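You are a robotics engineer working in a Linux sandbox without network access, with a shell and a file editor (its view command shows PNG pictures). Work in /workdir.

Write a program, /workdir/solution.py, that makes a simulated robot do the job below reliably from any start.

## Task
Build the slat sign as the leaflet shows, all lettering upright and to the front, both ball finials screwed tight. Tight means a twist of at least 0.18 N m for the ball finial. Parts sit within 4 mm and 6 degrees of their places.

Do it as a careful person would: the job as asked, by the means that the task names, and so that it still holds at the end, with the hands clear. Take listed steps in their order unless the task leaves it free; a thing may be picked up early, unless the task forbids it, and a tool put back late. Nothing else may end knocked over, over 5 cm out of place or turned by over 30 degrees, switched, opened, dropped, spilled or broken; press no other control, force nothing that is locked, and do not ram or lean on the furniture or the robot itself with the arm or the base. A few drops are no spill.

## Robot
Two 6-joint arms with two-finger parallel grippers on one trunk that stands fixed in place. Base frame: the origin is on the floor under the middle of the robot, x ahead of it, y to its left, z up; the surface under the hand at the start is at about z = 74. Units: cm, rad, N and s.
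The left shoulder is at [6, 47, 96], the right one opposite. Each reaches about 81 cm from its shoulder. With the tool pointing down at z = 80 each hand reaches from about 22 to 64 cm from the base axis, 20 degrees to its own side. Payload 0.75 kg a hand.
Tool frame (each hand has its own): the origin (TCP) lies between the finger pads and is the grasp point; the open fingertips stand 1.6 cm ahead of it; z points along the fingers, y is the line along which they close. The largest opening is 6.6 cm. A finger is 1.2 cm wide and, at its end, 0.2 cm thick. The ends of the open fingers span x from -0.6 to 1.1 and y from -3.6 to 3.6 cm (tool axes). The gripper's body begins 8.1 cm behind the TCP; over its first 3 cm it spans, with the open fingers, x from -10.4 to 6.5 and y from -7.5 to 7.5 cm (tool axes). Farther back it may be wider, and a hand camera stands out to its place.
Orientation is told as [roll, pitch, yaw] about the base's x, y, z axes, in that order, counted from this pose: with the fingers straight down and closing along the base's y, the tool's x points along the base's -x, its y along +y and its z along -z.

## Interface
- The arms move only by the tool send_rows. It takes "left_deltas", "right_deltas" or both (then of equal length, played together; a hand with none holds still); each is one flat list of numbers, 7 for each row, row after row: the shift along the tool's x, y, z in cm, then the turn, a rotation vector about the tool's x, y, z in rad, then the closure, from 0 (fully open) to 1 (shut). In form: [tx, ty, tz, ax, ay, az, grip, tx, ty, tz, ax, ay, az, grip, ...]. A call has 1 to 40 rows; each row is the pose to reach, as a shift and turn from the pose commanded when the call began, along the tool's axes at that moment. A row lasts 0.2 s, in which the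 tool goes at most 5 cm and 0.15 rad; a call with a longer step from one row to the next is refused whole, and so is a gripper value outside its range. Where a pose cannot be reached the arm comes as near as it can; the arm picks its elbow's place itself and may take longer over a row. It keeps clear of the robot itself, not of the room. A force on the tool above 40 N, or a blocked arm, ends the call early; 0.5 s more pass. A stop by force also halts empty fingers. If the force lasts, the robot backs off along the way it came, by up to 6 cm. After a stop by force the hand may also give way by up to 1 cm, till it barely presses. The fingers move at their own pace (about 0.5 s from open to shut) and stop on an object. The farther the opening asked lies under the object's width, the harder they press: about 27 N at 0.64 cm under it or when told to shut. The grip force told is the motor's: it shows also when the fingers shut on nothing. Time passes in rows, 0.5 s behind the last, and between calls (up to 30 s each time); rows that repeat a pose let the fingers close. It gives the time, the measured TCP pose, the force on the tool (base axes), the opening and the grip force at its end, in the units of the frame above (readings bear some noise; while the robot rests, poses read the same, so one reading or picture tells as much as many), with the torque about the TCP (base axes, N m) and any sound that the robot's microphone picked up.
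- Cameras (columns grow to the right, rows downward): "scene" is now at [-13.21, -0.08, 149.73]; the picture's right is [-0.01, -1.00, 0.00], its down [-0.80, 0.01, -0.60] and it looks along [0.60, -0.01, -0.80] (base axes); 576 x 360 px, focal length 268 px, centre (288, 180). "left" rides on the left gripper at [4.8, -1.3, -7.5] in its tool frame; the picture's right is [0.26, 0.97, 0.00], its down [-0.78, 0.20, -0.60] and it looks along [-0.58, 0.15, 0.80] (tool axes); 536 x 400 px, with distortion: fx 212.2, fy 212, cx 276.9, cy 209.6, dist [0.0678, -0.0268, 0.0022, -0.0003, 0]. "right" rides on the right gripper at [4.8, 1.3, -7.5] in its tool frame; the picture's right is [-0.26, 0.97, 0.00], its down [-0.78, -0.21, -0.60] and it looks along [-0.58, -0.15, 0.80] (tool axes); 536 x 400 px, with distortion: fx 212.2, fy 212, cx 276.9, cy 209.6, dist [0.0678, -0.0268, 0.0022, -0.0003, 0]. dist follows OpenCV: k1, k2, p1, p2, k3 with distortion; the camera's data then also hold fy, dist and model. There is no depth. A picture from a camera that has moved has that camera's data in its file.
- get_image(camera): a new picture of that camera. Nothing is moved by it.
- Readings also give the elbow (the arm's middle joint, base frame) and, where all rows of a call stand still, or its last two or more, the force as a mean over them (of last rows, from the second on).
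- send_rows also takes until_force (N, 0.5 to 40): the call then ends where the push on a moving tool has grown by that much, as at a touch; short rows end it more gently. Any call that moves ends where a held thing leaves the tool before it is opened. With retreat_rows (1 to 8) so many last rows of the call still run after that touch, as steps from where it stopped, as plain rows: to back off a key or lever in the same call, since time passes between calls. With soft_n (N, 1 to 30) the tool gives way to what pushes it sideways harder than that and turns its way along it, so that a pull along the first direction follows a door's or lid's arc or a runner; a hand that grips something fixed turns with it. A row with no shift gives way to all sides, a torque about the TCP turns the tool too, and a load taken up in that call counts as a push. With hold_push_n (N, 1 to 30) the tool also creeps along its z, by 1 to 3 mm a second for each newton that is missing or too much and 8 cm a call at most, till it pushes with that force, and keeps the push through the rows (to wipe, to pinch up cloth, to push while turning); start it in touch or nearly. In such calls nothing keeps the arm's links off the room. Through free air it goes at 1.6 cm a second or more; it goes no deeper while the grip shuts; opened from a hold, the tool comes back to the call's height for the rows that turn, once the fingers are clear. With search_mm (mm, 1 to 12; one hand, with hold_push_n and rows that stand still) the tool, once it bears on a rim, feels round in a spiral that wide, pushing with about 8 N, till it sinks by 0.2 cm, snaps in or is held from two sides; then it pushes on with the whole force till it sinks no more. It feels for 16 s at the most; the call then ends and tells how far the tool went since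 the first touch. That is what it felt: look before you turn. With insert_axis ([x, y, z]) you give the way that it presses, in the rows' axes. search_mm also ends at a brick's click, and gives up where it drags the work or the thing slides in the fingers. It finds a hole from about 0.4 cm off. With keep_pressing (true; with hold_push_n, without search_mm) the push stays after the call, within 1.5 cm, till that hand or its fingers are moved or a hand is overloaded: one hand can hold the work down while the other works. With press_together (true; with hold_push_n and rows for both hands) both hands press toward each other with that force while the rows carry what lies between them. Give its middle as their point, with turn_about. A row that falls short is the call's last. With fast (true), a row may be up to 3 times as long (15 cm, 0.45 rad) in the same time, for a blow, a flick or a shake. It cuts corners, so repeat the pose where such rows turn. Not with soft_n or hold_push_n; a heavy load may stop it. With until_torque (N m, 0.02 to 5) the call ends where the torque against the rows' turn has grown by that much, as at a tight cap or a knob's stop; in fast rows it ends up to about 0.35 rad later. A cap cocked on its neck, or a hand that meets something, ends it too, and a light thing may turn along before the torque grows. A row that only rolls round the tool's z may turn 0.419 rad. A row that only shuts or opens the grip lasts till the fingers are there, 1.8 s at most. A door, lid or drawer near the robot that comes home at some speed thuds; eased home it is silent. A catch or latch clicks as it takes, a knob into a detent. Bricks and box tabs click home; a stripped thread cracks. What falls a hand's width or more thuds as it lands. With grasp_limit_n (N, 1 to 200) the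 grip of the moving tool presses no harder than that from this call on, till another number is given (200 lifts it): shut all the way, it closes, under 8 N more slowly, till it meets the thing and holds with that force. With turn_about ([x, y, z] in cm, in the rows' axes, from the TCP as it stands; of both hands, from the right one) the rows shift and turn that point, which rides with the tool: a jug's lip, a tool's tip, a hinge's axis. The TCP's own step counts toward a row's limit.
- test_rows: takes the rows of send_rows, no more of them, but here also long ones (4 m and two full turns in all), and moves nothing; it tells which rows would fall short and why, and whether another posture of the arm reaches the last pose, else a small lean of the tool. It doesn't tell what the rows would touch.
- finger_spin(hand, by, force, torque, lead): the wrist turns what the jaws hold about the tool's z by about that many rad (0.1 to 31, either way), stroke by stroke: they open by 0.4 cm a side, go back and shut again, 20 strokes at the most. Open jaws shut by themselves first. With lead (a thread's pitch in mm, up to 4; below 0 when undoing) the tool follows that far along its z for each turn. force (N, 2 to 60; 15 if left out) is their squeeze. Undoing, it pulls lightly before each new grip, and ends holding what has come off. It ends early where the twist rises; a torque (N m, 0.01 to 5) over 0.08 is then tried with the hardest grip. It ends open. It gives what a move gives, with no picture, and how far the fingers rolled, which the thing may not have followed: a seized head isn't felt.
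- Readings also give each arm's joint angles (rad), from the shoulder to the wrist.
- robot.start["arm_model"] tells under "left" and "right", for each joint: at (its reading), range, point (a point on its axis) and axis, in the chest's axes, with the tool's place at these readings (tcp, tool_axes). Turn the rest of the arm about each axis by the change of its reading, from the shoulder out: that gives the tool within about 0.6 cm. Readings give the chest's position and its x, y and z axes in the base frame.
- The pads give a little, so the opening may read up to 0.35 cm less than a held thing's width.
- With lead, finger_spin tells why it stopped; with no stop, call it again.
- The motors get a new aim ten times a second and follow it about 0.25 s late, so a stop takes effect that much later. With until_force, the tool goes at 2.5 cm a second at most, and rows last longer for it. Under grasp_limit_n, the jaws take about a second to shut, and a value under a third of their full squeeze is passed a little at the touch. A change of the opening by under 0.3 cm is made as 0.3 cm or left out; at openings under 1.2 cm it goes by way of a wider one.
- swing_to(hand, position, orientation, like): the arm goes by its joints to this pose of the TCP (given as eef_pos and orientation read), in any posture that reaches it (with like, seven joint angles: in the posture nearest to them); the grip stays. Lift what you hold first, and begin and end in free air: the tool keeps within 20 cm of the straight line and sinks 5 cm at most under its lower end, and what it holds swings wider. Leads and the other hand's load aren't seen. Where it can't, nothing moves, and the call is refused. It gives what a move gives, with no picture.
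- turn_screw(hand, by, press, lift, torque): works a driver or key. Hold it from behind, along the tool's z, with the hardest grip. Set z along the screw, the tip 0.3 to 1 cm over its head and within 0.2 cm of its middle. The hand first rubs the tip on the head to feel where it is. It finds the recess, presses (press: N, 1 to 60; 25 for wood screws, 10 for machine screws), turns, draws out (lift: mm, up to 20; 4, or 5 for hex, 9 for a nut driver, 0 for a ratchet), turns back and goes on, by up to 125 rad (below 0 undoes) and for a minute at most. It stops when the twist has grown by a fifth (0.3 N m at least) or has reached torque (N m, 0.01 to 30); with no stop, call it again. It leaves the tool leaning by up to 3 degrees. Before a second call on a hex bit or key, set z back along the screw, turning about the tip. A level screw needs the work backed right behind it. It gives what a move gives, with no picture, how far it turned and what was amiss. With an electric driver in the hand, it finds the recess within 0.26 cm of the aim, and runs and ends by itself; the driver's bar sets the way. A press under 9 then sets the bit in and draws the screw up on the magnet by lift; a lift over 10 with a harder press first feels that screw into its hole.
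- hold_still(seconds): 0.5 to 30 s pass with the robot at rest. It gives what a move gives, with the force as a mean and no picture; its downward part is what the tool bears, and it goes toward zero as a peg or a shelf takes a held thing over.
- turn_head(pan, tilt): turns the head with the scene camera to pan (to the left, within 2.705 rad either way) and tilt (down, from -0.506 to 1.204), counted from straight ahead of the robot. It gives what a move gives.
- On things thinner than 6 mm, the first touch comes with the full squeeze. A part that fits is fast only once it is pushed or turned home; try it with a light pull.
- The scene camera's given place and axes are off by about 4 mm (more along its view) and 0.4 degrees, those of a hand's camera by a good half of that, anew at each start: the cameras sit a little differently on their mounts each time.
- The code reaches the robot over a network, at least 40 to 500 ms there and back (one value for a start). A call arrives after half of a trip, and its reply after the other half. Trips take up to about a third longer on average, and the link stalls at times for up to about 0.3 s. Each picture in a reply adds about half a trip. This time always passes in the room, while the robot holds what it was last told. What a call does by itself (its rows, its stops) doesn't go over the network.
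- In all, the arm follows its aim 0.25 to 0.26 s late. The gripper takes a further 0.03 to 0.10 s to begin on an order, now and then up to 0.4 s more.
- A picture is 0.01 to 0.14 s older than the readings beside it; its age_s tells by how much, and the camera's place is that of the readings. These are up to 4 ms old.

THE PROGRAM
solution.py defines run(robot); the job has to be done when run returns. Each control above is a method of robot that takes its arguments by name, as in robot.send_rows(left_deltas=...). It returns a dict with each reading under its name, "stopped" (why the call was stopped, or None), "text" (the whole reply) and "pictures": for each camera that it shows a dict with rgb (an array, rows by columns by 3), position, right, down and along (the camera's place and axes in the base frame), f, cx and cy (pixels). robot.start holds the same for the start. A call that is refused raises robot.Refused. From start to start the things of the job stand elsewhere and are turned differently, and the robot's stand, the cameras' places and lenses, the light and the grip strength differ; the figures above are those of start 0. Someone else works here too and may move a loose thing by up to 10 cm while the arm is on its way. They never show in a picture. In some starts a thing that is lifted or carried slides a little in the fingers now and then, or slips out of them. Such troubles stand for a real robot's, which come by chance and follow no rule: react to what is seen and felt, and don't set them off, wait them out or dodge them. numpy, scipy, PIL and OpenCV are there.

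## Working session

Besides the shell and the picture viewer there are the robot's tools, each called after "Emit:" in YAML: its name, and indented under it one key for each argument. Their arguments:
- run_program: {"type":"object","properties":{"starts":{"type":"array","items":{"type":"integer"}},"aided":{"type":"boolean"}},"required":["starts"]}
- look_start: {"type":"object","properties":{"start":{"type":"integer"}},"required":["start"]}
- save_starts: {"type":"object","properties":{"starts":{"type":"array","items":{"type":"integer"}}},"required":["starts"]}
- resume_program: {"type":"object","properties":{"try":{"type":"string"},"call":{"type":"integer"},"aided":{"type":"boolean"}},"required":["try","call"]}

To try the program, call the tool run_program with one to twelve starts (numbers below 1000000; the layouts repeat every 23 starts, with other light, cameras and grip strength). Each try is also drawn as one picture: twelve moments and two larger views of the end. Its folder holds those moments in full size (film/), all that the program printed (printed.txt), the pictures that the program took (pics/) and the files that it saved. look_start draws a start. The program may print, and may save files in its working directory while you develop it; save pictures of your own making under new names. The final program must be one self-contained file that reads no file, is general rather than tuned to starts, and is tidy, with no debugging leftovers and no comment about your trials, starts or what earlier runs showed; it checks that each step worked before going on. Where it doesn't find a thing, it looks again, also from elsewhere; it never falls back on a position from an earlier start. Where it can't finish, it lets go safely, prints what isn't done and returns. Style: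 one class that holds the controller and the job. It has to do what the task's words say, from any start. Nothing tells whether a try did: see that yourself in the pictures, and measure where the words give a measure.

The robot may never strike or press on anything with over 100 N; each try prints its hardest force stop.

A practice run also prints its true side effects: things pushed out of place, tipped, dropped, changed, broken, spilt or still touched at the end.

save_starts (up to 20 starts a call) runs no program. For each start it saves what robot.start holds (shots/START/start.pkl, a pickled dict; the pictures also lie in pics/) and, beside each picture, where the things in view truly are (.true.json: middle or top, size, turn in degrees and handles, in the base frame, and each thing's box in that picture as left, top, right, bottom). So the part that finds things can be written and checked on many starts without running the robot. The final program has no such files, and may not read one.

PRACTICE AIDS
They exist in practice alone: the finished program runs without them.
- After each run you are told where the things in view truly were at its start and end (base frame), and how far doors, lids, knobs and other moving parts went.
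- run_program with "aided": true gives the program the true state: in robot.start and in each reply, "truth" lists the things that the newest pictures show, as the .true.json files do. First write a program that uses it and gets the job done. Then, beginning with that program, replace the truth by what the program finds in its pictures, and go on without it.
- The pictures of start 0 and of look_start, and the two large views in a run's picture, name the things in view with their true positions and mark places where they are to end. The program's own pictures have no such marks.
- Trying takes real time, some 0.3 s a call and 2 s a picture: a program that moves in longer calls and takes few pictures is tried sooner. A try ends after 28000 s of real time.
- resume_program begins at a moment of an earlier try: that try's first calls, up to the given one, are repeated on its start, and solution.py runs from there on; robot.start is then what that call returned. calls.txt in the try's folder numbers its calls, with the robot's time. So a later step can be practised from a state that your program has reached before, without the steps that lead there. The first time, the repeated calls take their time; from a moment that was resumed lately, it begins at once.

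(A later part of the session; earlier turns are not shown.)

View /workdir/runs/035_start0/film.png

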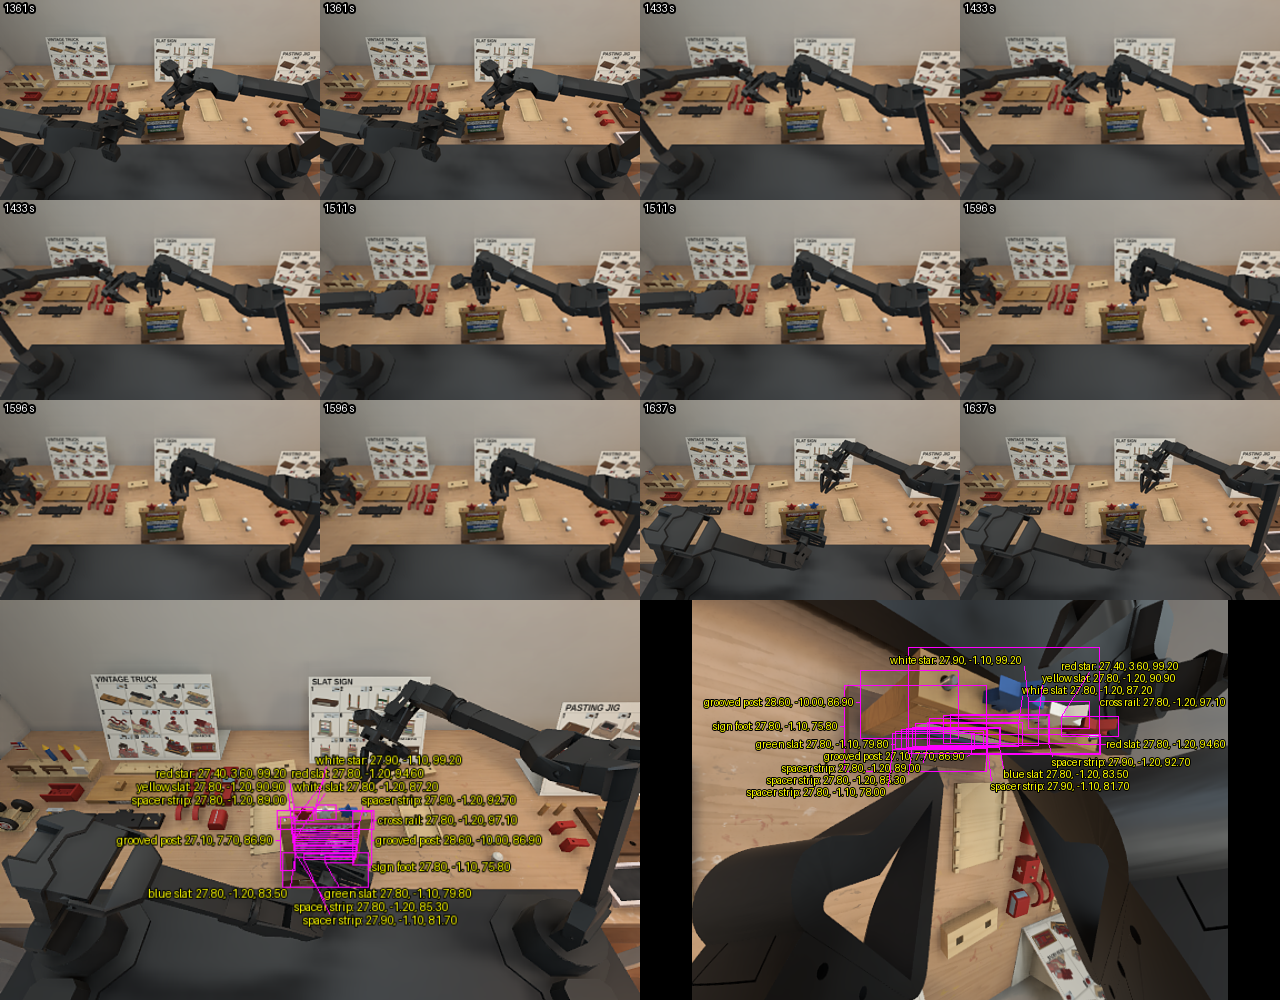

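```bash
cd /workdir && wc -l src/* && cat src/00_head.py src/10_geo.py src/20_shapes.py src/25_holds.py
```

```text
   70 src/00_head.py
  137 src/10_geo.py
  189 src/20_shapes.py
   42 src/25_holds.py
  223 src/30_vision.py
  180 src/40_frames.py
  203 src/45_look.py
  216 src/50_move.py
   41 src/55_find.py
  152 src/57_handle.py
  112 src/60_haul.py
  223 src/70_job.py
 1788 total
"""Builds the slat sign with two arms.

Parts, arms and cameras are frames in one tree, with one joint Gaussian over their errors. Each
picture corrects it by laying the edges of the parts' known shapes on the edges that show. Moves
are planned in joint space against the same shapes. Units are cm, rad, N and s.
"""
import heapq
import itertools
from types import SimpleNamespace

import cv2
import numpy as np
from scipy.ndimage import map_coordinates
from scipy.optimize import linear_sum_assignment
from scipy.spatial import ConvexHull
from scipy.spatial.transform import Rotation

X, Y, Z = np.eye(3)
DEG = np.pi / 180
TABLE = 74.0

# The arms.
JOINTS = [0, 1, 3, 4, 5, 6]
UPPER_ARM, FOREARM, HAND = np.array([5.95, 0, 30.0]), 30.0, 19.97
LOWEST = np.array([-2.0, -1.7, 0.33, -2.4, 0.22, -2.95])
HIGHEST = np.array([2.0, 1.19, 2.95, 2.4, 2.1, 2.95])
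MASSES = np.array([0.79, 0.32, 0.41, 0.115, 0.6])
GIVE = np.array([3, 3, 3, 12, 15, 30]) * 1e-3
STICKING = np.array([5.5, 12, 9, 2, 3, 6]) * 1e-3
WOBBLE = np.array([0.07] * 3 + [0.003] * 3)
SLIP = np.array([0.15, 0.05, 0.15, 0.02, 0.03, 0.008])
LEVERS = np.array([45, 45, 35, 18, 20, 10])
OPEN = 6.6
FAR = 10.0
DOWN = np.diag([-1.0, 1.0, -1.0])
TIP = np.array([0.25, 0, 1.6])
LOOKOUTS = (33, 20, 99, 0, 0), (31, 10, 94, -75, 5), (44, 12, 100, -35, 25)

# The kit, and its order in the leaflet: slats from the bottom up, stars from left to right.
SLATS = ("green", "blue", "white", "yellow", "red")
STARS = ("red", "white", "blue")
FOOT_HEIGHT, POST_X, POST_HEIGHT, TENON, STUD = 3.6, 8.9, 18.7, 2.5, 2.4
PITCH, STROKE = 0.08, 5.6
SLAT_HEIGHT, SPACER_HEIGHT, RAIL_HEIGHT, STAR_PITCH = 2.9, 0.8, 1.4, 4.8

# Where both arms reach the top of the sign from above: the foot's x, y and yaw.
SITE = np.array([30.0, 0.0, -92 * DEG])
CHART_CORNER, CHART_CELL = np.array([21, -27, 0]), np.array([1.5, 1.5, 7.5 * DEG])
HAULS = np.r_[np.outer([3, 1.5], np.exp(2j * np.pi * np.arange(12) / 12)).ravel(), 0]
PIN_PRESS = 8.0

# Colours, as ranges of (brightness, red over green, blue over green), in logs against the table's.
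TINTS = {
    "brown": ((-1.3, 0.0, -0.16), (-0.3, 0.28, 0.1)),
    "wood": ((-1.2, -0.05, -0.45), (0.1, 0.25, -0.075)),
    "post": ((-1.4, 0.02, -0.6), (-0.17, 0.3, -0.11)),
    "dark": ((-4, -0.5, -0.35), (-0.62, 0.25, 0.5)),
    "white": ((-0.6, -0.4, 0.05), (1.5, -0.04, 0.34)),
    "red": ((-2.2, 0.33, -0.4), (0.1, 3, 0.5)),
    "green": ((-2.2, -3, -0.45), (0.1, -0.22, 0.15)),
    "blue": ((-2.2, -2, 0.33), (0.2, 0, 3)),
    "yellow": ((-1.4, -0.15, -3), (0.4, 0.22, -0.36)),
}


def require(condition, trouble):
    if not condition:
        raise RuntimeError(trouble)


# ---------------------------------------------------------------------------------------------
# Poses and kinematics. Most of these functions take stacks of their arguments, too.

def unit(v):
    v = np.asarray(v, float)
    return v / np.maximum(np.linalg.norm(v, axis=-1, keepdims=True), 1e-12)


def length(v):
    return np.linalg.norm(v, axis=-1)


def wrap(angle, period=2 * np.pi):
    return (angle + period / 2) % period - period / 2


def rot(vector):
    """The matrix of a rotation vector."""
    vector = np.asarray(vector, float)
    matrices = Rotation.from_rotvec(vector.reshape(-1, 3)).as_matrix()
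    return matrices.reshape(vector.shape + (3,))


def pose(place=(0, 0, 0), axes=np.eye(3)):
    out = np.zeros(np.broadcast_shapes(np.shape(place)[:-1], np.shape(axes)[:-2]) + (4, 4))
    out[..., :3, :3], out[..., :3, 3], out[..., 3, 3] = axes, place, 1
    return out


def shift(x=0.0, y=0.0, z=0.0):
    return pose(np.stack(np.broadcast_arrays(x, y, z), -1))


def turn(axis, angle):
    return pose(axes=rot(np.multiply.outer(angle, axis)))


def upright(x, y, z, yaw):
    return shift(x, y, z) @ turn(Z, yaw)


def leaning(heading, lean, spin=0.0):
    """A tool that points down, leans toward a heading and is spun about its own axis."""
    return turn(Z, heading) @ turn(Y, -np.asarray(lean)) @ pose(axes=DOWN) @ turn(Z, spin)


def inv(t):
    back = np.swapaxes(t[..., :3, :3], -1, -2)
    return pose(-(back @ t[..., :3, 3:])[..., 0], back)


def apply(t, points):
    return np.asarray(points, float) @ np.swapaxes(t[..., :3, :3], -1, -2) + (
        t[..., None, :3, 3] if t.ndim > 2 else t[:3, 3])


def twist(t):
    """The shift and the rotation vector of a pose."""
    vectors = Rotation.from_matrix(t[..., :3, :3].reshape(-1, 3, 3)).as_rotvec()
    return np.concatenate([t[..., :3, 3], vectors.reshape(t.shape[:-2] + (3,))], -1)


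def untwist(v):
    v = np.asarray(v, float)
    return pose(v[..., :3], rot(v[..., 3:]))


def between(a, b, shares):
    """Poses on the straight way from one pose to another."""
    return a @ untwist(np.multiply.outer(shares, twist(inv(a) @ b)))


def screws(t):
    """How the six small motions of a frame look in the base frame."""
    axes = t[:3, :3]
    return np.block([[axes, np.cross(t[:3, 3], axes.T).T], [0 * axes, axes]])


def yaw_of(t):
    return np.arctan2(t[..., 1, 0], t[..., 0, 0])


def grid(*ranges):
    """All combinations of these values, as one flat array for each range."""
    return [g.ravel() for g in np.meshgrid(*ranges, indexing="ij")]


def joint_axes(side):
    return np.array([-side * Z, Y, Y, -side * Z, Y, -side * Z])


def chain(side, q):
    """The frames of the six joints and of the tool, seen from the shoulder (left: side = 1)."""
    steps = 0 * Z, 0 * Z, UPPER_ARM, FOREARM * Z, 0 * Z, 0 * Z
    frames = [np.eye(4)]
    for step, axis, angle in zip(steps, joint_axes(side), np.moveaxis(q, -1, 0)):
        frames.append(frames[-1] @ pose(step, rot(np.multiply.outer(angle, axis))))
    return np.stack(frames[1:] + [frames[-1] @ shift(z=HAND)], -3)


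def joints_for(side, tool):
    """The joint angles, elbow up, for a tool pose seen from the shoulder."""
    x, y, z = np.moveaxis(tool[..., :3, 3] - HAND * tool[..., :3, 2], -1, 0)
    upper, crank = length(UPPER_ARM), np.arctan2(UPPER_ARM[0], UPPER_ARM[2])
    cosine = (x * x + y * y + z * z - upper ** 2 - FOREARM ** 2) / (2 * upper * FOREARM)
    bend, swing = np.arccos(np.clip(cosine, -1, 1)), np.arctan2(y, x)
    lift = np.arctan2(np.hypot(x, y), z) - np.arctan2(np.sin(bend), upper / FOREARM + np.cos(bend))
    m = inv(turn(Z, swing) @ turn(Y, lift + bend)) @ tool
    return np.stack([-side * swing, lift - crank, bend + crank,
                     -side * np.arctan2(m[..., 1, 2], m[..., 0, 2]),
                     np.arccos(np.clip(m[..., 2, 2], -1, 1)),
                     -side * np.arctan2(m[..., 2, 1], -m[..., 2, 0])], -1)


def leeway(q):
    """How far a posture is from the nearest limit of the range that is used; below 0 beyond it."""
    return np.minimum(q - LOWEST, HIGHEST - q).min(-1)


def joint_screws(side, frames):
    axes = np.einsum("...jab,jb->...ja", frames[..., :6, :3, :3], joint_axes(side))
    return np.concatenate([np.cross(frames[..., :6, :3, 3], axes), axes], -1)


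def sag(side, q):
    """How far the arm's own weight turns each of its soft joints."""
    frames = chain(side, q)
    shoulder, elbow, wrist, tool = (frames[..., j, :3, 3] for j in (1, 2, 3, 6))
    middles = np.stack([0.3 * shoulder + 0.7 * elbow, 0.6 * elbow + 0.4 * wrist,
                        0.15 * elbow + 0.85 * wrist, 0.7 * wrist + 0.3 * tool,
                        0.53 * wrist + 0.47 * tool - frames[..., 6, :3, 0]], -2)
    weights = np.outer(MASSES, -9.81 * Z) + 0 * middles
    loads = np.concatenate([weights, np.cross(middles, weights)], -1)
    carried = np.triu(np.ones((6, 6)))[:, 1:] @ loads
    return GIVE * (joint_screws(side, frames) * carried).sum(-1) / 100


# ---------------------------------------------------------------------------------------------
# Shapes: convex solids that hide and block, balls that fill them, and points on their edges.

def box(low, high):
    return np.array(list(itertools.product(*zip(low, high))), float)


def slab(x, y, low, high):
    """The corners of a box with these half widths."""
    return box((-x, -y, low), (x, y, high))


def edge(a, b, face, other=None, dark=(0, 0, 0), smooth=False, margin=0.12):
    """Points on an edge between two faces.

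    `dark` points to its darker side, if that is known. A smooth edge shows only as an outline.
    """
    a, b = np.array(a, float), np.array(b, float)
    span = max(length(b - a) - 2 * margin, length(b - a) / 3)
    count = max(1, round(span / 0.25))
    rows = np.zeros((count, 6, 3))
    rows[:, 0] = (a + b) / 2 + np.outer((np.arange(count) + 0.5) / count - 0.5, unit(b - a) * span)
    rows[:, 1:] = (unit(b - a), unit(face), unit(face if other is None else other), dark,
                   (span / count, smooth, 0))
    return rows


def lifted(outline, level, axis=2):
    return np.roll(np.c_[outline, np.full(len(outline), level)], axis + 1, 1)


def prism_edges(outline, low, high, axis=2, ends=(-1, 1)):
    """The edges of a counter-clockwise outline that is drawn out along an axis."""
    levels = {-1: lifted(outline, low, axis), 1: lifted(outline, high, axis)}
    along = np.eye(3)[axis]
    sides = np.roll(levels[1], -1, 0) - levels[1]
    normals = np.cross(sides, along)
    out = []
    for i, normal in enumerate(normals):
        if np.cross(normals[i - 1], normal)[axis] > 0:
            out.append(edge(levels[-1][i], levels[1][i], normals[i - 1], normal))
        out += [edge(levels[end][i], levels[end][i] + sides[i], normal, end * along) for end in ends]
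    return out


def slab_edges(x, y, low, high, ends=(-1, 1)):
    return prism_edges([(-x, -y), (x, -y), (x, y), (-x, y)], low, high, ends=ends)


def ring(radius, sides, start=0.5):
    angles = (np.arange(sides) + start) * 2 * np.pi / sides
    return np.c_[np.cos(angles), np.sin(angles)] * radius


def hole_edges(x, level, width, sides=4):
    rim = lifted(ring(width / 2 / np.cos(np.pi / sides), sides), 0)
    middle = np.array([x, 0, level])
    return [edge(middle + a, middle + b, Z, dark=-unit(a + b), margin=0.12 * (sides == 4))
            for a, b in zip(rim, np.roll(rim, -1, 0))]


def lathe(profile, sides=8):
    return np.concatenate([lifted(ring(radius, sides), level) for radius, level in profile])


def lathe_edges(profile, sides=24):
    """The outlines of a round thing, given by (radius, height) from the bottom up."""
    rims = lathe(profile, sides).reshape(-1, sides, 3)
    sideways = np.roll(rims, -1, 1) - rims
    faces = [np.tile(-Z, (sides, 1)), *np.cross(sideways[:-1], np.diff(rims, axis=0)),
             np.tile(Z, (sides, 1))]
    out = []
    for k, i in np.ndindex(len(rims), sides):
        point, above = rims[k, i], faces[k + 1]
        out.append(edge(point, point + sideways[k, i], faces[k][i], above[i], smooth=True, margin=0))
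        if k + 1 < len(rims):
            out.append(edge(point, rims[k + 1, i], above[i - 1], above[i], smooth=True, margin=0))
    return out


def balls_in(points):
    """Balls (middle and radius) that fill the box round these points."""
    low, size = points.min(0), np.ptp(points, axis=0)
    counts = np.ceil(size / max(size.min(), 0.9) - 0.25).astype(int).clip(1)
    cells = np.array(list(np.ndindex(*counts))) + 0.5
    return np.c_[low + cells * size / counts, np.full(len(cells), 0.58 * (size / counts).max())]


def planes_of(points):
    planes = ConvexHull(points).equations
    return planes[np.unique(planes.round(4), axis=0, return_index=True)[1]]


def shape(solids, edges=(), balls=None):
    points = np.concatenate(solids)
    middle = (points.min(0) + points.max(0)) / 2
    planes = [planes_of(s) for s in solids]
    return SimpleNamespace(
        planes=np.concatenate(planes), counts=[len(p) for p in planes], points=points,
        middle=middle, radius=length(points - middle).max(),
        edges=np.concatenate([np.zeros((0, 6, 3)), *edges]),
        balls=np.concatenate([balls_in(s) for s in solids]) if balls is None else np.array(balls))


def foot_shape():
    label = lifted([(0.65, -7), (3, -7), (3, 7), (0.65, 7)], -4.33, axis=1)
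    rim = [edge(a, b, -Y, dark=unit((a + b) / 2 - label.mean(0)))
           for a, b in zip(label, np.roll(label, -1, 0))]
    holes = [e for x in (-POST_X, POST_X) for e in hole_edges(x, FOOT_HEIGHT, 1.6)]
    size = 11.5, 4.28, 0, FOOT_HEIGHT
    return shape([slab(*size)], slab_edges(*size) + holes + rim)


def post_shape():
    """Its origin lies where the tenon begins; the groove faces along x."""
    outline = [(-1.2, -1.2), (1.2, -1.2), (1.2, -0.45), (0.4, -0.45), (0.4, 0.45), (1.2, 0.45),
               (1.2, 1.2), (-1.2, 1.2)]
    tenon, stud = (0.77, 0.77, -TENON, 0), [(0.25, POST_HEIGHT), (0.25, POST_HEIGHT + STUD)]
    solids = [slab(1.2, 1.2, 0, POST_HEIGHT), slab(*tenon), lathe(stud, 4)]
    return shape(solids, prism_edges(outline, 0, POST_HEIGHT) + slab_edges(*tenon, ends=(-1,))
                 + lathe_edges(stud, 12))


def block_shape(x, y, height):
    return shape([slab(x, y, 0, height)], slab_edges(x, y, 0, height))


def rail_shape():
    holes = [e for x in (-STAR_PITCH, 0, STAR_PITCH) for e in hole_edges(x, RAIL_HEIGHT, 0.88)]
    holes += [e for x in (-POST_X, POST_X) for e in hole_edges(x, RAIL_HEIGHT, 0.8, 10)]
    return shape([slab(10.6, 1.2, 0, RAIL_HEIGHT)], slab_edges(10.6, 1.2, 0, RAIL_HEIGHT) + holes)


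def finial_shape():
    neck, ball = [(0.87, 0), (0.87, 1.0)], [(0.9, 1.0), (1.39, 1.65), (1.39, 2.55), (0.77, 3.2)]
    return shape([lathe(neck), lathe(ball)], lathe_edges(neck) + lathe_edges(ball),
                 balls=[(0, 0, 0.85, 0.85), (0, 0, 2, 1.4)])


def star_shape():
    """Its origin lies at the top of the hole that its peg stands in."""
    outline = ring(np.tile([[2.2], [1.1]], (5, 1)), 10, start=0) + (1.9, 0)
    rays = [outline[[i - 1, i, i + 1, (i + 5) % 10]] for i in range(0, 10, 2)]
    peg = 0.4, 0.4, -1.1, 0.9
    solids = [np.r_[lifted(ray, -0.4, 1), lifted(ray, 0.4, 1)] for ray in rays] + [slab(*peg)]
    return shape(solids, prism_edges(outline, -0.4, 0.4, axis=1) + slab_edges(*peg, ends=(-1,)),
                 balls=balls_in(slab(2, 0.4, -1.1, 4.1)))


def rack_shape(rails, height):
    bars = [box((x - 0.45, -9.6, 0), (x + 0.45, 9.6, height)) for x in (-rails, rails)]
    return shape(bars + [slab(rails + 0.45, 9.8, 0, 0.45)])


def leaflet_shape():
    lean = turn(X, -30 * DEG)
    rim = apply(lean, lifted([(0, -21.5), (30.7, -21.5), (30.7, 21.5), (0, 21.5)], 0, axis=1))
    edges = [edge(a, b, -lean[:3, 1], dark=unit((a + b) / 2 - rim.mean(0)))
             for a, b in zip(rim, np.roll(rim, -1, 0))]
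    return shape([np.r_[rim, rim + 0.5 * Y]], edges)


def finger_shape(side):
    """One finger in the tool's axes, with its pad's tip at y = 0."""
    flip = np.array([1, side, 1])
    tip = np.array([(-0.23, 0.03, 1.6), (0.73, 0.03, 1.6), (0.73, 0.19, 1.6), (-0.23, 0.19, 1.6),
                    (-2.27, 0.58, -4), (1.43, 1.85, -2), (2.0, 0.4, -2), (-1.5, 1.85, -2),
                    (-2.3, 2.3, -4.6)]) * flip
    root = np.array([(x, y, z) for y in (0.3, 2.4) for x, z in
                     [(1.7, -2), (2.9, -3.2), (3, -4.6), (2.3, -7.6), (-2.7, -7.6), (-2.5, -4.6)]])
    pad, outer = flip * (0, -1, -0.1), flip * (0, 1, 0.46)
    edges = [edge(tip[0], tip[4], pad, (-1, 0, 0.36), X, smooth=True),
             edge(tip[2], tip[5], (1, 0, 0.2), outer, side * -Y, smooth=True),
             edge(tip[0], tip[1], pad, Z, -Z, smooth=True)]
    balls = np.array([(0, 0.15, 1.4, 0.2), (0.55, 0.15, 1.4, 0.2), (-0.15, 0.3, 0.9, 0.33),
                      (0.55, 0.3, 0.9, 0.33), (-0.3, 0.52, 0.2, 0.45), (0.6, 0.52, 0.2, 0.45),
                      (-0.5, 0.8, -0.7, 0.6), (0.65, 0.8, -0.7, 0.6), (-0.8, 1.15, -2, 0.85),
                      (1, 1.15, -2, 0.85), (-1.3, 1.4, -4, 1.15), (1.8, 1.4, -4, 1.2),
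                      (-1.4, 1.4, -6.3, 1.3), (1.3, 1.4, -6.3, 1.3)]) * (1, side, 1, 1)
    return shape([tip, root * flip], edges, balls)


def hand_shape(side):
    """The gripper's body with its cameras."""
    return shape([box((-3, -7.5, -10.2), (1.7, 7.5, -7.6)), box((-3.8, -3, -21), (2.2, 3, -10)),
                  box((-10.4, -2.5, -14.2), (-4, 0, -9.8)), box((-10.4, 0, -14.2), (-4, 2.5, -9.8)),
                  box((3.6, -1.6 - 1.3 * side, -10), (6.6, 1.6 - 1.3 * side, -7.1))])



def holds_of(width, opening, lift, xs, zs, sides, leans, tilts=0, beside=False):
    """Ways to take a part, each as three tool poses in its frame that lead up to the grasp.

    The fingertips end at (x, z), and the hand leans about the line along which they close. It may
    also be tilted across that line for the take; the part then turns with the pads.
    """
    x, z, yaw, lean, tilt = grid(xs, zs, np.arange(sides) * 2 * np.pi / sides,
                                 np.multiply(leans, DEG), np.multiply(tilts, DEG))
    tips, backs = turn(Z, yaw) @ shift(x, 0, z), shift(z=[4.5, 2, 0])
    hands = (shift(0.7 * beside) @ leaning(0, lean) @ pose(-TIP))[:, None]
    ways = hands @ inv(backs) if beside else backs @ hands
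    return SimpleNamespace(
        width=width, opening=opening, lift=lift, held=tips[:, None] @ ways,
        taken=(tips @ turn(X, tilt))[:, None] @ ways,
        costs=0.5 * np.abs(x) + 4 * np.abs(lean) + 30 * np.abs(tilt))


def hauled(place, hole, step):
    """Where the foot (x, y, yaw) gets to when a hole is drawn by a short step, given as x + iy.

    The far end trails. Pushing it ahead is less sure, which the second result puts a price on.
    """
    along = hole * np.exp(1j * place[..., 2])
    swing = np.angle(POST_X + 11.5 + step / along)
    middle = place[..., 0] + 1j * place[..., 1] + step + POST_X * along * (1 - np.exp(1j * swing))
    return (np.stack([middle.real, middle.imag, place[..., 2] + swing], -1),
            np.minimum((step / along).real, 0) ** 2 / 4)


def unrest(places):
    """What it costs to leave the foot at these places."""
    off = np.concatenate([places[..., :2] - SITE[:2], wrap(places[..., 2:] - SITE[2])], -1)
    return length(off / (1.5, 0.7, 3.5 * DEG)) ** 2


def charted(table, places):
    """Reads a table over the foot's places."""
    cells = (places - CHART_CORNER) / CHART_CELL
    cells[..., 2] %= table.shape[2] - 1
    return map_coordinates(table, np.moveaxis(cells, -1, 0), order=1, cval=500)
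```

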